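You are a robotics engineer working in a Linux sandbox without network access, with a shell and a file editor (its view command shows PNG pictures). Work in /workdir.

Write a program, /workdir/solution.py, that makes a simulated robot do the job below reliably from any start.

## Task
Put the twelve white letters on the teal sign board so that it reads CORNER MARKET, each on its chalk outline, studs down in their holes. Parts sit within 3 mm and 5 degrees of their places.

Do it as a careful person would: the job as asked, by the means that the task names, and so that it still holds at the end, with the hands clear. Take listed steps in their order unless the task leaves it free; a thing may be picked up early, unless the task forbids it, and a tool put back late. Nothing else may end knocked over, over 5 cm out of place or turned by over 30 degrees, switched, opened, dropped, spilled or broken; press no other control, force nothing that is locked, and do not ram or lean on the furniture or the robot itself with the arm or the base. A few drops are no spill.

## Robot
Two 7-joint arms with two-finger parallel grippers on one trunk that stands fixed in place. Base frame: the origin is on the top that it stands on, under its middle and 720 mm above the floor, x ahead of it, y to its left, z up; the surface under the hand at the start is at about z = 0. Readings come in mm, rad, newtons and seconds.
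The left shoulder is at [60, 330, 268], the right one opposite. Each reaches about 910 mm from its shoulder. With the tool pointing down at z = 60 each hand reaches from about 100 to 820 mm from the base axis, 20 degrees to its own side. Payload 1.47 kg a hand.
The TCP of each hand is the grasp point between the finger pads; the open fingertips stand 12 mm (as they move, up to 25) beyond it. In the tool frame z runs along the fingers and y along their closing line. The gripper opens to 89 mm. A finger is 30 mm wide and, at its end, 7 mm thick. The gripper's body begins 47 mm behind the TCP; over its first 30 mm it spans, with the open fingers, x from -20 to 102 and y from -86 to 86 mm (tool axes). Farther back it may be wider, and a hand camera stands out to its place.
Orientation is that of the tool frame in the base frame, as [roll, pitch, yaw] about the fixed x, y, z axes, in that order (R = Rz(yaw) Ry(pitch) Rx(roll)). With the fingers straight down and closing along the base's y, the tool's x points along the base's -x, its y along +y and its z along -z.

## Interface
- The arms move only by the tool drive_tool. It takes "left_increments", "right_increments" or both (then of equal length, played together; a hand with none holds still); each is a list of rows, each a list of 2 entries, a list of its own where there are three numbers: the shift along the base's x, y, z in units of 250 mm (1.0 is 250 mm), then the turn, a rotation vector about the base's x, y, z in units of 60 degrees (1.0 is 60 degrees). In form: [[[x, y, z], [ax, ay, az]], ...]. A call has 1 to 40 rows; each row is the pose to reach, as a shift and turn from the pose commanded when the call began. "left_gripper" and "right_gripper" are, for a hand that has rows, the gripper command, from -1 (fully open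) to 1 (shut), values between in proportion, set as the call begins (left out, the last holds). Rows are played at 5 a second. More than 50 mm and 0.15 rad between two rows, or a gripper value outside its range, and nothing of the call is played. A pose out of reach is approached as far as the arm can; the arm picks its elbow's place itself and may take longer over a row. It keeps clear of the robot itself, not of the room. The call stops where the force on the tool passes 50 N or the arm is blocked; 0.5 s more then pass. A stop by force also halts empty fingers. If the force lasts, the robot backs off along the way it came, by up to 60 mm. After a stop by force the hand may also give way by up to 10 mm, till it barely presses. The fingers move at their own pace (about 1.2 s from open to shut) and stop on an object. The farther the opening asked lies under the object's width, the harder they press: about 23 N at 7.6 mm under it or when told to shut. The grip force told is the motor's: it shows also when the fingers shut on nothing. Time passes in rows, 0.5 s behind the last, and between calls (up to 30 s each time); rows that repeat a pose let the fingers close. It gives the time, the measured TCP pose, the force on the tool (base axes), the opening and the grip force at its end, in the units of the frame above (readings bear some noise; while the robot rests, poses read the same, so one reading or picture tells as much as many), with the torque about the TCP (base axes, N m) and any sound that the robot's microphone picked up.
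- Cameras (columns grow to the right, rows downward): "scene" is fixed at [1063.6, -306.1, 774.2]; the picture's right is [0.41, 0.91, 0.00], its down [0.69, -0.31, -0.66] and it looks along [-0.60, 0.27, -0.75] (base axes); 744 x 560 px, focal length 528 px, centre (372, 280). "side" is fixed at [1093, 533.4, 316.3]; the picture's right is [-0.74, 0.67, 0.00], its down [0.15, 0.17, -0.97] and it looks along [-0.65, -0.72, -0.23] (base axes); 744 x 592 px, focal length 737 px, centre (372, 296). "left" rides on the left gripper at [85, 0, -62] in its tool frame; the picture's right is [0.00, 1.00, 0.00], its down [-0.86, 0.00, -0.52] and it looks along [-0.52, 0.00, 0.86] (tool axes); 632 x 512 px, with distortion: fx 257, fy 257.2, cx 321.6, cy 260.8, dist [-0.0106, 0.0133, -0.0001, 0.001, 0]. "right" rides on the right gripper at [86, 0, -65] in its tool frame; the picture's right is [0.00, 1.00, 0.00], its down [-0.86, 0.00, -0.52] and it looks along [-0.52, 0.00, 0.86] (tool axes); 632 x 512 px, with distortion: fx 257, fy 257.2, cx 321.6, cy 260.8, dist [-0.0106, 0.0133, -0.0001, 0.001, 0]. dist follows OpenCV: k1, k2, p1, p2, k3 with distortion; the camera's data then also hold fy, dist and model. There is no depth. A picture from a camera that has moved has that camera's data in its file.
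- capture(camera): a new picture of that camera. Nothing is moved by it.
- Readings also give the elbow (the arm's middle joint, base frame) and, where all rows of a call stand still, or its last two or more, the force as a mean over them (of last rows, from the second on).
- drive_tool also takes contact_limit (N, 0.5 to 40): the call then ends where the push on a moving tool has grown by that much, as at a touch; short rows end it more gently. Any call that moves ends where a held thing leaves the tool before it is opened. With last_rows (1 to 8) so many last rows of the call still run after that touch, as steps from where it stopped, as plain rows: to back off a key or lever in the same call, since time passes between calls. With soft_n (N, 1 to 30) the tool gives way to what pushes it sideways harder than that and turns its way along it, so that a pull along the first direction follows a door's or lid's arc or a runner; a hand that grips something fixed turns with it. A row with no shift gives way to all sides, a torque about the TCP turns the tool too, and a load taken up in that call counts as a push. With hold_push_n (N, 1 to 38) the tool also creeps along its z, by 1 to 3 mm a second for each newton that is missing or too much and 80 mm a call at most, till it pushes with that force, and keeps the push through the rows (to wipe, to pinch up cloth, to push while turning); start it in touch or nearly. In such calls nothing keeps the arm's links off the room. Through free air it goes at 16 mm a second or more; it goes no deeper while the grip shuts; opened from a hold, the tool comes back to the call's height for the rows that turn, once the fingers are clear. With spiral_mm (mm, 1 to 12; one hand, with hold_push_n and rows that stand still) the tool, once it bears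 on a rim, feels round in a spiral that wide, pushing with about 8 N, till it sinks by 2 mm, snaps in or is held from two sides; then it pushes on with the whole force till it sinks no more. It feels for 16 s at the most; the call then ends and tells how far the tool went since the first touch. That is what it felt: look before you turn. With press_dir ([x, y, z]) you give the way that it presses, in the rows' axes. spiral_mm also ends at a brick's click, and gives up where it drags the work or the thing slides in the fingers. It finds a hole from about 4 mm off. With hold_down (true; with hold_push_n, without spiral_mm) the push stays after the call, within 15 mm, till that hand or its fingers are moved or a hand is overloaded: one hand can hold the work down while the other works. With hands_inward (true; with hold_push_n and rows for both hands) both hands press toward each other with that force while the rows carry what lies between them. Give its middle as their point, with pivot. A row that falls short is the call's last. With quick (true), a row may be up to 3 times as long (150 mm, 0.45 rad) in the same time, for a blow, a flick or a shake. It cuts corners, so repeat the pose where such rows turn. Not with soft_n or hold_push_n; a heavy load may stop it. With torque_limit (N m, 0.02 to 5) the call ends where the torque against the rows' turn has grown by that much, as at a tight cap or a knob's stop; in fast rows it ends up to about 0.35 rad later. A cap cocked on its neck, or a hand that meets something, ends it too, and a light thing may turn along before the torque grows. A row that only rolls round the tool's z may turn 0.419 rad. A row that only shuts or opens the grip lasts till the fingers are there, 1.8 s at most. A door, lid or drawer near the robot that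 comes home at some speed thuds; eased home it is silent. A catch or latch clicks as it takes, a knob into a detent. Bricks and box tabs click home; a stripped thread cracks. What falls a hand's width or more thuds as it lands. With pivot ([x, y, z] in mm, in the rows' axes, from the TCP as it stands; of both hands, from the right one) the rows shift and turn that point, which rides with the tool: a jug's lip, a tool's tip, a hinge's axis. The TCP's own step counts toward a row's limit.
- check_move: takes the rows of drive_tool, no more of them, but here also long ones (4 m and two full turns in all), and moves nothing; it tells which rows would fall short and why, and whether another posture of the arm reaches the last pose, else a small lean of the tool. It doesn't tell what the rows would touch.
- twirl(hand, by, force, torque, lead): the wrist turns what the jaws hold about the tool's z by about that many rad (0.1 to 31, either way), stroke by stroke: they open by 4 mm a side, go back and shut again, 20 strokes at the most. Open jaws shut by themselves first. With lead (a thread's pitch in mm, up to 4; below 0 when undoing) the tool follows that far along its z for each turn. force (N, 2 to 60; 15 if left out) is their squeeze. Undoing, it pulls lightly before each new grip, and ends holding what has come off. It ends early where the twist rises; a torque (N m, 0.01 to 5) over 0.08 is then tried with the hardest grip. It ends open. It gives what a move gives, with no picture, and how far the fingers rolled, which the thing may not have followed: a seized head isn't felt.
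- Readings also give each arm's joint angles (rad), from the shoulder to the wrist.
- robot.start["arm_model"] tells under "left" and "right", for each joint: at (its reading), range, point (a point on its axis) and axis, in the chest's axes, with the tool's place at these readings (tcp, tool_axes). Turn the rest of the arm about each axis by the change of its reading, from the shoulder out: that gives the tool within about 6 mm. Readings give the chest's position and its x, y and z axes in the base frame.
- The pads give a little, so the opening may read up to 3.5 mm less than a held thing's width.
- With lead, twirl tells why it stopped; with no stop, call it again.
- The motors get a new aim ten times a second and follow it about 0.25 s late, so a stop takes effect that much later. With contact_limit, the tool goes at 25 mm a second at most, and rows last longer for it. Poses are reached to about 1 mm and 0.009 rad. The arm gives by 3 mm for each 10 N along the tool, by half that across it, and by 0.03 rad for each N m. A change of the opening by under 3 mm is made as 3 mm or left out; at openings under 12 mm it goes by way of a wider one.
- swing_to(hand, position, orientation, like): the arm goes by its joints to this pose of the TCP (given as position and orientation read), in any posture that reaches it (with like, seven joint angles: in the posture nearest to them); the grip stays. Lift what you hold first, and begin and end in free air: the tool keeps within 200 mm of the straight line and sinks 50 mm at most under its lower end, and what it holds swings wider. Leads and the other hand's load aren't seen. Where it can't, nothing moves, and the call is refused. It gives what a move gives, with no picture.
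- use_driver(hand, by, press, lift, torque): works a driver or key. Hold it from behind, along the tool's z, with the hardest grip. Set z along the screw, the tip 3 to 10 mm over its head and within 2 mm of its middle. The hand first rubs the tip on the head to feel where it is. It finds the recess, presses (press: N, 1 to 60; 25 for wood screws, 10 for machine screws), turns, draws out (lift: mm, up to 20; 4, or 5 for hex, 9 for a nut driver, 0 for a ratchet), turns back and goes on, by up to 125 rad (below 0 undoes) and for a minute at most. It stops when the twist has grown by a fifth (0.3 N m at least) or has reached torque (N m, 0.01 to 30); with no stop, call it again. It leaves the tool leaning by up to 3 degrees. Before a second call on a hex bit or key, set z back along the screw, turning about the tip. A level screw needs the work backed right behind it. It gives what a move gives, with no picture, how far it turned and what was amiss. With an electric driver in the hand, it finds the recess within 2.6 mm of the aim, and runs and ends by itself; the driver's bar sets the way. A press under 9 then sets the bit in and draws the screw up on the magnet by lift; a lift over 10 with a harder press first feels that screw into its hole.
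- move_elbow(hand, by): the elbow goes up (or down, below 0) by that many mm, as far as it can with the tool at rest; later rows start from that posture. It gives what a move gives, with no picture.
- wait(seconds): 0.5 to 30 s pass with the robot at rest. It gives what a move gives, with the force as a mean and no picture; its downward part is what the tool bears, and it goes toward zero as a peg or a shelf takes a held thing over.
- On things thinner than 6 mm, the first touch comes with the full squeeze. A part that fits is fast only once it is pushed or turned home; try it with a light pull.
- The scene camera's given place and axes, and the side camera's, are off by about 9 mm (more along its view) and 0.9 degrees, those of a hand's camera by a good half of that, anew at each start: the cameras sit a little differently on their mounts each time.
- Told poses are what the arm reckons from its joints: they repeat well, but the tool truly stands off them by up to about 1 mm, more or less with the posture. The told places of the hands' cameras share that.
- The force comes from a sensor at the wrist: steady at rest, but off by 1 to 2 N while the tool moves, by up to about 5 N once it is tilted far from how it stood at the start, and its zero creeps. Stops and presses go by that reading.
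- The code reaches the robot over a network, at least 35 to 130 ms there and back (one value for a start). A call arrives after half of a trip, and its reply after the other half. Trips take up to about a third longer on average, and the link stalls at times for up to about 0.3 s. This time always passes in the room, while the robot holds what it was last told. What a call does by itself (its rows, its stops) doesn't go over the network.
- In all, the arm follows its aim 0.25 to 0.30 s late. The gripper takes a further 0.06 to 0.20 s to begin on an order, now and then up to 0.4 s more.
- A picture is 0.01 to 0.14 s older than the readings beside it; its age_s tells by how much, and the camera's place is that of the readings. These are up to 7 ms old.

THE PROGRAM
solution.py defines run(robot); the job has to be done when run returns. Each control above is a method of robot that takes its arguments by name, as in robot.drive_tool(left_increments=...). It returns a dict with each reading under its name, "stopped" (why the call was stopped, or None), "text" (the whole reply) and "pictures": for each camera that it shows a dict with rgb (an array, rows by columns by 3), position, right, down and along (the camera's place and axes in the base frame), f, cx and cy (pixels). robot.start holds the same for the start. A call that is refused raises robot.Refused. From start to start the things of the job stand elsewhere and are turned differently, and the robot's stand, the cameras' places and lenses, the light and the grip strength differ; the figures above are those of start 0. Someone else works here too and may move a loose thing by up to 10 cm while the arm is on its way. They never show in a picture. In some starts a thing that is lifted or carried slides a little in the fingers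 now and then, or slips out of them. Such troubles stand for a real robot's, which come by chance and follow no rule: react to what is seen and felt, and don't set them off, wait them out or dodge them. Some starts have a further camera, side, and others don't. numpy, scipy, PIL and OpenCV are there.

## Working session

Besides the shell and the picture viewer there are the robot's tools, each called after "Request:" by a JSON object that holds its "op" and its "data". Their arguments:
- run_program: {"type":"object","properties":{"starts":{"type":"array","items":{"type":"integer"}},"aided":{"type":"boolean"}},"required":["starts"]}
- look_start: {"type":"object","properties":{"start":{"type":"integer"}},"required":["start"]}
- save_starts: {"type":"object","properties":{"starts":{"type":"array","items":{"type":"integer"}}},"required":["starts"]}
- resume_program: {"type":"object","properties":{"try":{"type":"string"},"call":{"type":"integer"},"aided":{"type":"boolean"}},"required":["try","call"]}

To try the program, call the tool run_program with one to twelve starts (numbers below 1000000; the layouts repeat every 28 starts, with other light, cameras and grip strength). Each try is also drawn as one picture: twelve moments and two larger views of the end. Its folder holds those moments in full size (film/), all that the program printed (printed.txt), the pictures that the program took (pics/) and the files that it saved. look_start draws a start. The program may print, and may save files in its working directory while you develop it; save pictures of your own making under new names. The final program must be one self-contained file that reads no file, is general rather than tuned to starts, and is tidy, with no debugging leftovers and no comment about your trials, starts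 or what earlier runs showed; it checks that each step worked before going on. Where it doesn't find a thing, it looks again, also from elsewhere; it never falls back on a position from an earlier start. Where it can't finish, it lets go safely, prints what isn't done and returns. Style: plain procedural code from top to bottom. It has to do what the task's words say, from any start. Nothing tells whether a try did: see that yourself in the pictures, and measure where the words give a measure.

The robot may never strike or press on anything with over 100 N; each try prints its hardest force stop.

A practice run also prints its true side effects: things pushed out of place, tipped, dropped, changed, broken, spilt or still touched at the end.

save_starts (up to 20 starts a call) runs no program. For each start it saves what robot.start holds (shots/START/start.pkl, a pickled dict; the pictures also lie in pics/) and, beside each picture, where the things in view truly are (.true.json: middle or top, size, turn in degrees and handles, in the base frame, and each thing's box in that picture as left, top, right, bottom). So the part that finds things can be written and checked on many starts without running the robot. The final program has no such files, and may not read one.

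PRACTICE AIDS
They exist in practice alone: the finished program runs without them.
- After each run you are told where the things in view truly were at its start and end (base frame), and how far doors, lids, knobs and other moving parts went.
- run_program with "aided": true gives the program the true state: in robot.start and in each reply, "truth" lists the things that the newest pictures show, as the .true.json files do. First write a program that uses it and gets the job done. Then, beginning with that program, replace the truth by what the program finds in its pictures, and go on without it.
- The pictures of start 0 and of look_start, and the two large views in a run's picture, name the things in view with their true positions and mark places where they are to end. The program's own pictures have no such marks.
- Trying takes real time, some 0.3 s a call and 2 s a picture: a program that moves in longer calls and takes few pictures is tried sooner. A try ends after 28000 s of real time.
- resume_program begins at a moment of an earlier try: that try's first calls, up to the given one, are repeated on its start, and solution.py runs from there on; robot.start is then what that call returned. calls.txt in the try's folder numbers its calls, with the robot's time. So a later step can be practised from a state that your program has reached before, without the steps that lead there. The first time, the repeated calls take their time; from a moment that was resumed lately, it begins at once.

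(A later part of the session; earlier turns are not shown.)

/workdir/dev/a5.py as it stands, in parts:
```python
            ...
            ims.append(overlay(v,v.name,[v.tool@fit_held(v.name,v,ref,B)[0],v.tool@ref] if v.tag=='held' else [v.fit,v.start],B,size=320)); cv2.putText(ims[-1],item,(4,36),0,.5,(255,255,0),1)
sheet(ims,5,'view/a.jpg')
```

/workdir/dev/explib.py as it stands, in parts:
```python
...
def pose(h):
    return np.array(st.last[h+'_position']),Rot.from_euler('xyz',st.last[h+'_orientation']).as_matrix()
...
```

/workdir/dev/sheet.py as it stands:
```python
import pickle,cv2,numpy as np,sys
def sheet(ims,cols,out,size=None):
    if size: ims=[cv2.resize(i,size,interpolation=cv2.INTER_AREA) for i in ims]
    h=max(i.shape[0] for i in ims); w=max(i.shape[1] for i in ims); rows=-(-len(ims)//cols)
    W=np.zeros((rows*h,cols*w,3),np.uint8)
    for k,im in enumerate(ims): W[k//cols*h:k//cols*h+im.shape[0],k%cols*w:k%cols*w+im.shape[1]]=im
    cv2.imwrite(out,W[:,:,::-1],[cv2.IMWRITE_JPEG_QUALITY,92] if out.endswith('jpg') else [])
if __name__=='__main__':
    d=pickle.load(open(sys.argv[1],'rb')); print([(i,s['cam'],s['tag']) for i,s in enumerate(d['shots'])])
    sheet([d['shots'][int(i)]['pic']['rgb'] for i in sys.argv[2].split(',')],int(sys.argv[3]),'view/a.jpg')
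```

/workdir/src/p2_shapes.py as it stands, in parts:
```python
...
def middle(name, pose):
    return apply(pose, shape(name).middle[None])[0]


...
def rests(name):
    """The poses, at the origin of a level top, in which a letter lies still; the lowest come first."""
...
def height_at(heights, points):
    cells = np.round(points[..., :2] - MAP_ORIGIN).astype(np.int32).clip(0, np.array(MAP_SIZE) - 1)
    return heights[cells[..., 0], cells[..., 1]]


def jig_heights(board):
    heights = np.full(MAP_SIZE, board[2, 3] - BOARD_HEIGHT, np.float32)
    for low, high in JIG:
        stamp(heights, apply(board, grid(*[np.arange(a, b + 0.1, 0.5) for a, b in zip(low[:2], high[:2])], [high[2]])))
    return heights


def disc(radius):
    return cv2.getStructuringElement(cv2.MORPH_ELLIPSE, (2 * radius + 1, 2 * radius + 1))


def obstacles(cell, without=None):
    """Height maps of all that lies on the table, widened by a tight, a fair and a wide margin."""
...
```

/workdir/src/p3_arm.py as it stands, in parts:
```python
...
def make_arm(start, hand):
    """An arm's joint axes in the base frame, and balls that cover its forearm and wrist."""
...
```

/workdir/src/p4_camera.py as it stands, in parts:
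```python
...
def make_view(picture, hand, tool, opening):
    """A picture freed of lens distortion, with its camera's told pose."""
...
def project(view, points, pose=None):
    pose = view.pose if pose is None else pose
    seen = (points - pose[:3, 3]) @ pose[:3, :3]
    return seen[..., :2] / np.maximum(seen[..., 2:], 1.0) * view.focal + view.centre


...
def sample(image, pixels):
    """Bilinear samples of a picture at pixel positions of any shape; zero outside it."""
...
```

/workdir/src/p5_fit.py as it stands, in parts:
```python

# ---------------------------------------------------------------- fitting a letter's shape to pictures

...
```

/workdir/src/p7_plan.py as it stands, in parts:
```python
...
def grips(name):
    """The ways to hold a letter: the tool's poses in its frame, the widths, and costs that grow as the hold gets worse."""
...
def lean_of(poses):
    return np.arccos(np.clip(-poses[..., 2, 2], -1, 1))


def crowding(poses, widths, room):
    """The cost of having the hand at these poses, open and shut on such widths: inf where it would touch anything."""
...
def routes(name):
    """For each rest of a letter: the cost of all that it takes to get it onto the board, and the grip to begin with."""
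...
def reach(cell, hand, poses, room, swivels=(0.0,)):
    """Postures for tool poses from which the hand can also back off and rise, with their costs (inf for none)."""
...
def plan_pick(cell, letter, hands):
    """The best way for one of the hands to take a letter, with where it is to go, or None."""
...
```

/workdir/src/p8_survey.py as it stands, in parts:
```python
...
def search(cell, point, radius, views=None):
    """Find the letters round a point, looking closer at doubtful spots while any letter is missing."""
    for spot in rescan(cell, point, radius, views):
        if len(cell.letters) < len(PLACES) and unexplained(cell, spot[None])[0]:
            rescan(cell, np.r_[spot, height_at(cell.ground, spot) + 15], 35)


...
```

```bash
cd /workdir; python3 - <<'E'
import re,glob
for f in sorted(glob.glob('runs/011_*/printed.txt')):
    cur=None; out=[]
    for l in open(f):
        if 'TAKE' in l:
            if cur: out.append(cur)
            cur=[l.split('TAKE ')[1].strip(),[]]
        elif cur and 'lower' in l:
            m=re.search(r'\] (\d+) h (\S+)',l)
            if m and m.group(1)!='2': cur[1].append(('' if m.group(1)=='3' else '>')+m.group(2))
        elif cur and 'drift' in l: cur[1].append('d'+l.split('drift')[1].strip())
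    out.append(cur)
    for t,h in out:
        if sum(x[0] not in '>d' for x in h)>1: print(f[9:16],t,' '.join(h))
E
grep -A1 -h "^47 42.5 s check_move" runs/*/calls.txt | head -3; grep -l check_move runs/*/calls.txt
```

```text
start11 A(484,-312,12 y31 t14) lean 14 right w56 c0.9 -> 7 lean 0 6.3 >6.2 9.4 10.0 8.5 >8.0 7.1 >6.4
start12 M(668,-303,13 y-44 t15) lean 11 right w56 c1.1 -> 6 lean 15 d[ 0.5 -0.2] 7.3 >7.5 0.4
start12 N(448,235,14 y-59 t16) lean 16 left w56 c0.5 -> 3 lean 0 8.7 6.4 >0.2
start2/ T(487,-113,29 y90 t0) lean 15 right w14 c0.6 -> 11 lean 15 d[0.7 0.6] 5.0 >2.4 d[-0.8 -0.4] 2.0 >1.9 4.9 >1.7
start3/ E(513,181,14 y-96 t22) lean 10 right w56 c0.9 -> 4 lean 15 d[0.  0.6] d[-0.7 -0.8] 6.6 >5.4 6.1 >5.6 1.7 >-0.8
start3/ R(757,94,21 y-111 t16) lean 17 left w40 c2.6 -> 2 lean 30 13.5 -0.1
start3/ T(296,234,10 y-61 t16) lean 6 right w56 c1.0 -> 11 lean 15 d[ 1.1 -0.4] 7.6 >7.1 9.4 9.2 9.3 7.6 >6.2 9.2 9.2 9.3 9.2 9.2 7.8 >-1.0
start4/ R(687,169,14 y-133 t1) lean 14 left w56 c1.0 -> 8 lean 15 d[-0.5  0.7] 9.0 9.5 6.5 >5.6 9.3 9.5 9.2 9.3 9.2 -0.3
start4/ M(318,-164,13 y-162 t15) lean 11 left w56 c0.5 -> 6 lean 15 d[ 0.  -0.7] d[-0.   1.3] 8.8 6.9 >-0.9
start4/ A(294,-266,11 y-87 t13) lean 13 left w56 c0.8 -> 7 lean 0 d[0.2 0.6] 9.4 7.9 >-0.7
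start4/ T(547,300,13 y119 t16) lean 16 left w14 c0.9 -> 11 lean 0 11.0 10.8 10.8 10.8 11.0 10.9 8.8 10.2 10.6 d[ 0.4 -1.4] 8.8 11.4 11.3 11.5 11.2 11.0 7.5 >1.4
start4/ R(532,238,14 y118 t21) lean 11 left w56 c1.1 -> 8 lean 15 d[0.2 0.8] 9.2 9.2 9.5 9.5 9.3 7.0 >-0.6
start5/ M(436,-291,14 y-95 t15) lean 11 right w56 c1.1 -> 6 lean 15 d[0.4 0.6] 7.2 >5.8 7.6 >6.9 9.8 9.8 9.6 9.6 9.4 9.0 6.3 >-0.5
47 42.5 s check_move
runs/004_start0/calls.txt
```

```bash
cd /workdir; grep -n -i -B1 -A3 "check_move\|short\|would" runs/004_start0/printed.txt | cut -c1-600 | head -20; cat runs/011_start4/printed.txt | grep -v "track \|lower \|drift" | sed -n '/E(.*t1[78]/,$p' | cut -c1-200 | tail -42 | head -30
```

```text
46-move left 7 dt 1.51 clock 42.4 err [-44.5  52.5  -0.7] [-1.000e-02  2.192e+01  4.975e+01] None [] [1.836, -1.885, -1.314, 2.484, -1.278, 1.487, -0.949]
47:left hand would fall short: row 1 (row 1: joint 1 at its end (1 is at the shoulder); short by 140.0 mm and 0.0 rad; no clear posture reaches the last pose from here)
```

```bash
cd /workdir; export OPENBLAS_NUM_THREADS=1; cat > dev/t9.py <<'E'
exec(open('/workdir/dev/lib.py').read())
import os
if os.path.exists('/tmp/grips.pkl'):
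    GG,RR=pickle.load(open('/tmp/grips.pkl','rb')); grips=GG.get; routes=RR.get
else: pickle.dump(({n:grips(n) for n in OUTLINES},{n:routes(n) for n in OUTLINES}),open('/tmp/grips.pkl','wb'))
for n in OUTLINES:
    r=routes(n); o=grips(n)
    print(n,len(o.poses))
    for i,p in enumerate(rests(n)):
        g=o.poses[r.first[i]]
        print('   rest',p[2,:3],'h %.0f'%middle(n,p)[2],'ahead %.1f'%r.ahead[i],'w %.0f'%o.widths[r.first[i]],'lean %.0f'%np.degrees(lean_of(p@g)),'cost %.1f'%(o.costs[r.first[i]]),'to',[ (j,int(np.degrees(lean_of(q@g)))) for j,q in enumerate(rests(n)) if np.isfinite(r.resting[j,r.first[i]]) and j!=i])
E
rm -f /tmp/grips.pkl; time python3 dev/t9.py
```

```text
A 13436
   rest [ 0.  0. -1.] h 9 ahead 18.7 w 49 lean 30 cost 1.2 to [(5, 61)]
   rest [-0.21  0.11  0.97] h 17 ahead 4.4 w 56 lean 14 cost 0.1 to []
   rest [-0.95 -0.31  0.  ] h 17 ahead 11.4 w 56 lean 23 cost 1.6 to [(1, 62)]
   rest [ 0.95 -0.31  0.  ] h 17 ahead 17.4 w 18 lean 42 cost 0.0 to [(5, 30)]
   rest [-0.  1.  0.] h 25 ahead 17.9 w 18 lean 45 cost 0.0 to [(2, 62)]
   rest [-0. -1.  0.] h 31 ahead 12.5 w 49 lean 62 cost 1.5 to [(1, 34)]
C 28298
   rest [ 0.  0. -1.] h 9 ahead 15.8 w 56 lean 30 cost 0.7 to [(3, 60)]
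   rest [ 0.35 -0.12  0.93] h 17 ahead 4.6 w 56 lean 9 cost 0.4 to [(2, 38)]
   rest [-0.39  0.13  0.91] h 19 ahead 4.9 w 56 lean 24 cost 0.4 to []
   rest [ 1.   -0.07  0.  ] h 22 ahead 10.1 w 56 lean 45 cost 0.2 to [(1, 25)]
   rest [-1. -0.  0.] h 26 ahead 10.6 w 56 lean 45 cost 0.2 to [(2, 23)]
E 12362
   rest [ 0.  0. -1.] h 9 ahead 14.2 w 56 lean 30 cost 0.1 to [(1, 60)]
   rest [ 1. -0.  0.] h 14 ahead 9.1 w 56 lean 30 cost 0.0 to [(2, 41)]
   rest [0.33 0.16 0.93] h 17 ahead 4.4 w 56 lean 10 cost 0.1 to [(4, 35)]
   rest [-1. -0.  0.] h 18 ahead 9.4 w 56 lean 30 cost 0.0 to [(4, 41)]
   rest [-0.33 -0.16  0.93] h 19 ahead 4.4 w 56 lean 10 cost 0.1 to [(2, 35)]
   rest [-0. -1.  0.] h 28 ahead 10.6 w 32 lean 45 cost 0.2 to [(4, 39)]
   rest [-0.  1.  0.] h 28 ahead 10.5 w 32 lean 45 cost 0.2 to [(2, 39)]
K 11424
   rest [ 0.  0. -1.] h 9 ahead 14.7 w 56 lean 60 cost 0.2 to [(2, 30)]
   rest [0.25 0.17 0.95] h 18 ahead 4.4 w 56 lean 10 cost 0.1 to []
   rest [ 1. -0.  0.] h 19 ahead 9.6 w 56 lean 30 cost 0.0 to [(1, 46)]
   rest [-1.   -0.02  0.  ] h 27 ahead 13.6 w 57 lean 47 cost 2.0 to [(1, 61)]
   rest [-0.  1.  0.] h 28 ahead 11.5 w 44 lean 45 cost 1.2 to [(1, 37)]
   rest [-0. -1.  0.] h 28 ahead 13.5 w 45 lean 60 cost 2.0 to [(1, 42)]
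M 12898
   rest [ 0.  0. -1.] h 9 ahead 15.4 w 52 lean 45 cost 0.1 to [(5, 45)]
   rest [-0.19  0.18  0.97] h 19 ahead 4.6 w 56 lean 11 cost 0.3 to []
   rest [ 0.19 -0.18  0.97] h 19 ahead 4.6 w 56 lean 11 cost 0.3 to []
   rest [ 1. -0.  0.] h 26 ahead 10.4 w 56 lean 45 cost 0.0 to [(2, 35)]
   rest [-1. -0.  0.] h 26 ahead 10.4 w 56 lean 45 cost 0.0 to [(1, 35)]
   rest [-0.  1.  0.] h 27 ahead 10.5 w 52 lean 45 cost 0.0 to [(1, 36)]
   rest [-0. -1.  0.] h 29 ahead 10.6 w 52 lean 45 cost 0.0 to [(2, 36)]
N 12720
   rest [ 0.  0. -1.] h 9 ahead 15.2 w 56 lean 60 cost 0.2 to [(3, 30)]
   rest [ 0.22 -0.17  0.96] h 19 ahead 4.5 w 56 lean 16 cost 0.0 to [(2, 16)]
   rest [-0.22  0.17  0.96] h 19 ahead 4.5 w 56 lean 16 cost 0.0 to [(1, 16)]
   rest [ 1. -0.  0.] h 23 ahead 10.0 w 56 lean 45 cost 0.1 to [(1, 33)]
   rest [-1. -0.  0.] h 23 ahead 10.0 w 56 lean 45 cost 0.1 to [(2, 33)]
   rest [-0.  1.  0.] h 28 ahead 10.4 w 46 lean 45 cost 0.0 to [(2, 36)]
   rest [-0. -1.  0.] h 28 ahead 10.4 w 46 lean 45 cost 0.0 to [(1, 36)]
O 27444
   rest [ 0.  0. -1.] h 9 ahead 15.7 w 56 lean 60 cost 0.6 to [(3, 30)]
   rest [-0.43 -0.    0.9 ] h 18 ahead 4.7 w 56 lean 10 cost 0.4 to []
   rest [ 0.43 -0.    0.9 ] h 18 ahead 4.7 w 56 lean 10 cost 0.4 to [(1, 40)]
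   rest [-1.    0.06  0.  ] h 22 ahead 10.1 w 56 lean 30 cost 0.2 to [(1, 34)]
   rest [1.   0.06 0.  ] h 22 ahead 10.1 w 56 lean 30 cost 0.2 to [(2, 34)]
R 14470
   rest [ 0.  0. -1.] h 9 ahead 14.9 w 56 lean 60 cost 0.2 to [(4, 30)]
   rest [ 1. -0.  0.] h 18 ahead 9.6 w 56 lean 45 cost 0.1 to [(3, 29)]
   rest [-0.32 -0.19  0.93] h 18 ahead 4.4 w 56 lean 12 cost 0.1 to [(3, 32)]
   rest [0.28 0.16 0.95] h 18 ahead 4.4 w 56 lean 10 cost 0.1 to [(2, 35)]
   rest [-1.   -0.01  0.  ] h 22 ahead 9.7 w 56 lean 45 cost 0.0 to [(2, 28)]
   rest [-0. -1.  0.] h 27 ahead 11.4 w 40 lean 30 cost 1.1 to [(2, 51)]
   rest [-0.  1.  0.] h 29 ahead 10.8 w 40 lean 30 cost 0.4 to [(3, 52)]
T 15560
   rest [ 0.  0. -1.] h 9 ahead 15.0 w 14 lean 45 cost 0.1 to [(4, 45)]
   rest [-0.27 -0.1   0.96] h 16 ahead 4.4 w 56 lean 6 cost 0.2 to []
   rest [0.96 0.29 0.  ] h 16 ahead 16.4 w 18 lean 43 cost 0.0 to [(5, 30)]
   rest [-0.96  0.29  0.  ] h 16 ahead 9.8 w 12 lean 22 cost 0.1 to [(1, 59)]
   rest [-0. -1.  0.] h 21 ahead 10.0 w 14 lean 30 cost 0.0 to [(1, 55)]
   rest [-0.  1.  0.] h 35 ahead 11.4 w 14 lean 60 cost 0.2 to [(1, 38)]
real	0m45.513s
user	0m44.438s
sys	0m0.984s
```

```bash
cd /workdir; export OPENBLAS_NUM_THREADS=1; cat > dev/plib.py <<'E'
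exec(open('/workdir/dev/lib.py').read())
import os
if os.path.exists('/tmp/grips.pkl'):
    GG,RR=pickle.load(open('/tmp/grips.pkl','rb')); grips=GG.get; routes=RR.get
else: pickle.dump(({n:grips(n) for n in OUTLINES},{n:routes(n) for n in OUTLINES}),open('/tmp/grips.pkl','wb'))
def arm_cell(cell,n):
    st=pickle.load(open(f'/workdir/shots/{n%28}/start.pkl','rb'))
    cell.arms={h:make_arm(st,h) for h in HANDS}; cell.readings=dict(st); cell.boards={h:cell.board for h in HANDS}; cell.parked={'left'}
    cell.refused={h:[] for h in HANDS}; cell.held=None
    for l in cell.letters: l.failed=[]
    return cell
def cell_from_recs(run,n,i=-1):
    D=pickle.load(open(f'/workdir/runs/{run}/recs.pkl','rb')); board=D['boards']['left']
    cell=SimpleNamespace(board=board,ground=jig_heights(board),letters=[SimpleNamespace(name=a,pose=p,place=k) for a,p,k in D['recs'][i]['letters']])
    cell.clutter=cell.ground.copy(); cell.firm=cv2.erode(cell.ground,disc(3)); cell.bare=(height_at(cell.ground,TABLE)<6)&(abs(TABLE[...,1]+10)<400)
    return arm_cell(cell,n)
def mdesc(m): return m and '%s w%.0f c%.1f -> %s lean %.0f'%(m.hand,m.width,m.cost,m.place if m.place is not None else m.target[:2,3],np.degrees(lean_of(m.target@m.grip)))
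E
cat > dev/t10.py <<'E'
exec(open('/workdir/dev/plib.py').read())
cell=cell_from_recs('011_start6',6); l=next(l for l in cell.letters if l.name=='T'); print(l.pose)
room,o=obstacles(cell,without=l),grips('T'); c=o.costs+crowding(l.pose@o.poses,o.widths,room); ok=np.isfinite(c); print(ok.sum(),len(set(o.kinds[ok])))
print(np.isfinite(routes('T').resting[:,ok]).sum(1))
for h in HANDS:
    r=reach(cell,h,l.pose@o.poses[ok],room,SWIVELS)[1]; print(h,np.isfinite(r).sum(),np.isfinite(routes('T').resting[:,ok][:,np.isfinite(r)]).sum(1))
_s=stopover
def stopover(cell,hand,letter,rest,grip,width,room):
    r=_s(cell,hand,letter,rest,grip,width,room); print('stopover',hand,rest,width,np.degrees(lean_of(rests('T')[rest]@grip)),r is not None); return r
print(mdesc(plan_pick(cell,l,HANDS)))
E
python3 dev/t10.py; sed -n 75,100p runs/011_start6/printed.txt | cut -c1-200
```

```text
[[   0.43   -0.9     0.    707.67]
 [  -0.9    -0.43   -0.01 -263.03]
 [   0.01    0.     -1.     17.41]
 [   0.      0.      0.      1.  ]]
171 38
[171   0   0   0   0   0]
left 0 [0 0 0 0 0 0]
right 141 [141   0   0   0   0   0]
stopover right 0 56.0 8.18910913293408e-06 True
right w56 c15.7 -> [ 540.   -308.11] lean 0
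[70 366|597]   track R 1 [ 0.4 -0.   0.1] [-0.3  0.3  0.2] 156/0.87
[70 366|603] TAKE K(329,-253,12 y133 t16) lean 9 right w56 c1.5 -> 9 lean 15
[71 374|614]   track K 1 [-0.3 -0.3  0.2] [-0.1 -0.3 -0. ] 181/0.84
[72 380|626]   held True [0.  0.3 0. ] [-0.1 -0.4  0.2] 119/0.66 w 56.1
[73 383|633]   held True [-0.2  0.1  0.2] [0.1 0.1 0. ] 131/0.70 w 56.1
[73 388|649]    lower [ 0.  0. -2.] 3 h 6.8 err [-0.4 -0.1]
[73 389|676]    lower [ 0.  0. -2.] 15 h -0.1 err [-0.2  0. ]
[74 392|691]   track K 1 [0.1 0.2 0. ] [0.  0.3 0. ] 200/0.81
[74 392|698] TAKE N(418,-292,13 y-15 t0) lean 15 right w56 c0.7 -> 3 lean 15
[75 400|707]   track N 1 [-0.3 -0.5  0. ] [ 0.1  0.3 -0.2] 200/0.86
[76 408|721]   held True [-0.1  0.2  0. ] [-0.2  0.2 -0.1] 143/0.71 w 56.1
[77 410|728]   held True [-0.1 -0.1 -0.1] [-0.  -0.1 -0. ] 193/0.85 w 56.1
[77 416|746]    lower [ 0.  0. -2.] 3 h 6.6 err [0.1 0. ]
[77 418|767]    lower [ 0.  0. -2.] 15 h 0.0 err [0. 0.]
[78 421|779]   track N 1 [ 0.2  0.2 -0. ] [0.1 0.2 0. ] 176/0.84
[78 421|784]   NO PLAN T(708,-263,13 y-64 t180)
[78 421|784] TAKE R(802,95,15 y-0 t179) lean 15 left w56 c15.4 -> [533.3 237.8] lean 15
[79 431|795]   track R 1 [ 0.2 -0.2  0.5] [-1.   1.4  0.2] 190/0.76
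[80 439|806]   held True [0.8 0.4 0.1] [ 0.2  0.6 -0.7] 138/0.71 w 56.1
[81 442|813]   held True [-0.3 -0.1  0.3] [0.1 0.  0.3] 131/0.70 w 56.1
[81 447|821]    lower [-0. -0. -6.] 2 h 0.8 err [-0. -0.]
[82 449|825]   track R 1 [0.1 0.2 0.3] [-1.   1.3 -0.7] 173/0.73
[82 449|825] TAKE R(533,238,15 y-1 t178) lean 59 left w56 c11.5 -> [540. 238.] lean 30
[82 449|825]   travel FAILED
[82 449|825]   take FAILED
[86 460|839] rescan [533.3 238. ] 110 n 12 gone [] new [] doubts []
```

```bash
cd /workdir; ls runs/011_start6/film | head -20; ls shots/6/pics; python3 - <<'E'
from PIL import Image
import glob
f=sorted(glob.glob('/workdir/runs/011_start6/film/*'))
im=Image.open('/workdir/shots/6/pics/000_scene.png'); print(im.size)
E
```

```text
00_0s.png
01_28s.png
02_67s.png
03_90s.png
04_149s.png
05_187s.png
06_261s.png
07_324s.png
08_402s.png
09_502s.png
10_695s.png
11_800s.png
000_left.json
000_left.png
000_left.true.json
000_right.json
000_right.png
000_right.true.json
000_scene.json
000_scene.png
000_scene.true.json
000_side.json
000_side.png
000_side.true.json
(744, 560)
```

View /workdir/shots/6/pics/000_scene.png

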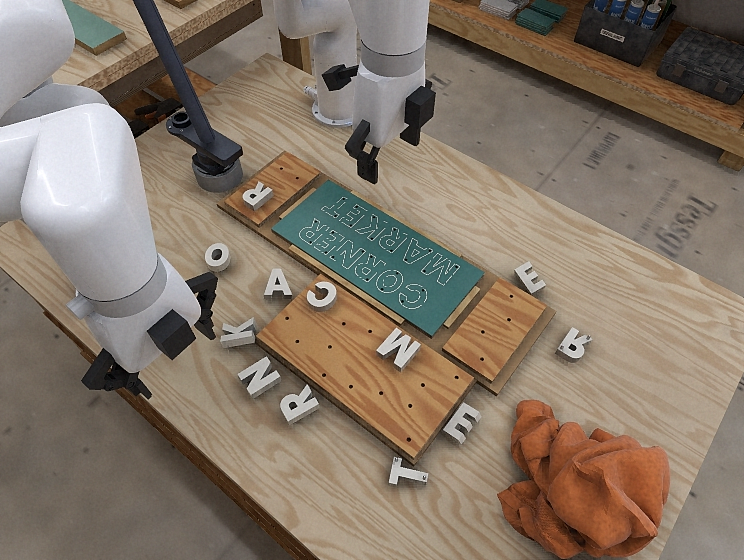

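```bash
cd /workdir; export OPENBLAS_NUM_THREADS=1; cat > dev/t11.py <<'E'
exec(open('/workdir/dev/lib.py').read())
ims=[]
for n in range(28):
    st=pickle.load(open(f'shots/{n}/start.pkl','rb')); v=make_view(st['pictures']['scene'],'scene',None,0)
    P=np.stack(np.meshgrid(np.arange(-300,1250,5.),np.arange(-520,520,5.),indexing='ij'),-1); P=np.dstack([P,0*P[...,0]])
    im=sample(v.rgb,project(v,P)).clip(0,255).astype(np.uint8).copy()
    cv2.rectangle(im,((-400+520)//5,(-60+300)//5),((390+520)//5,(1030+300)//5),(255,0,0),1); cv2.putText(im,str(n),(2,12),0,.45,(255,255,0),1)
    ims.append(im)
sheet(ims,7,'view/a.jpg')
E
python3 dev/t11.py
```

```text
(no output)
```

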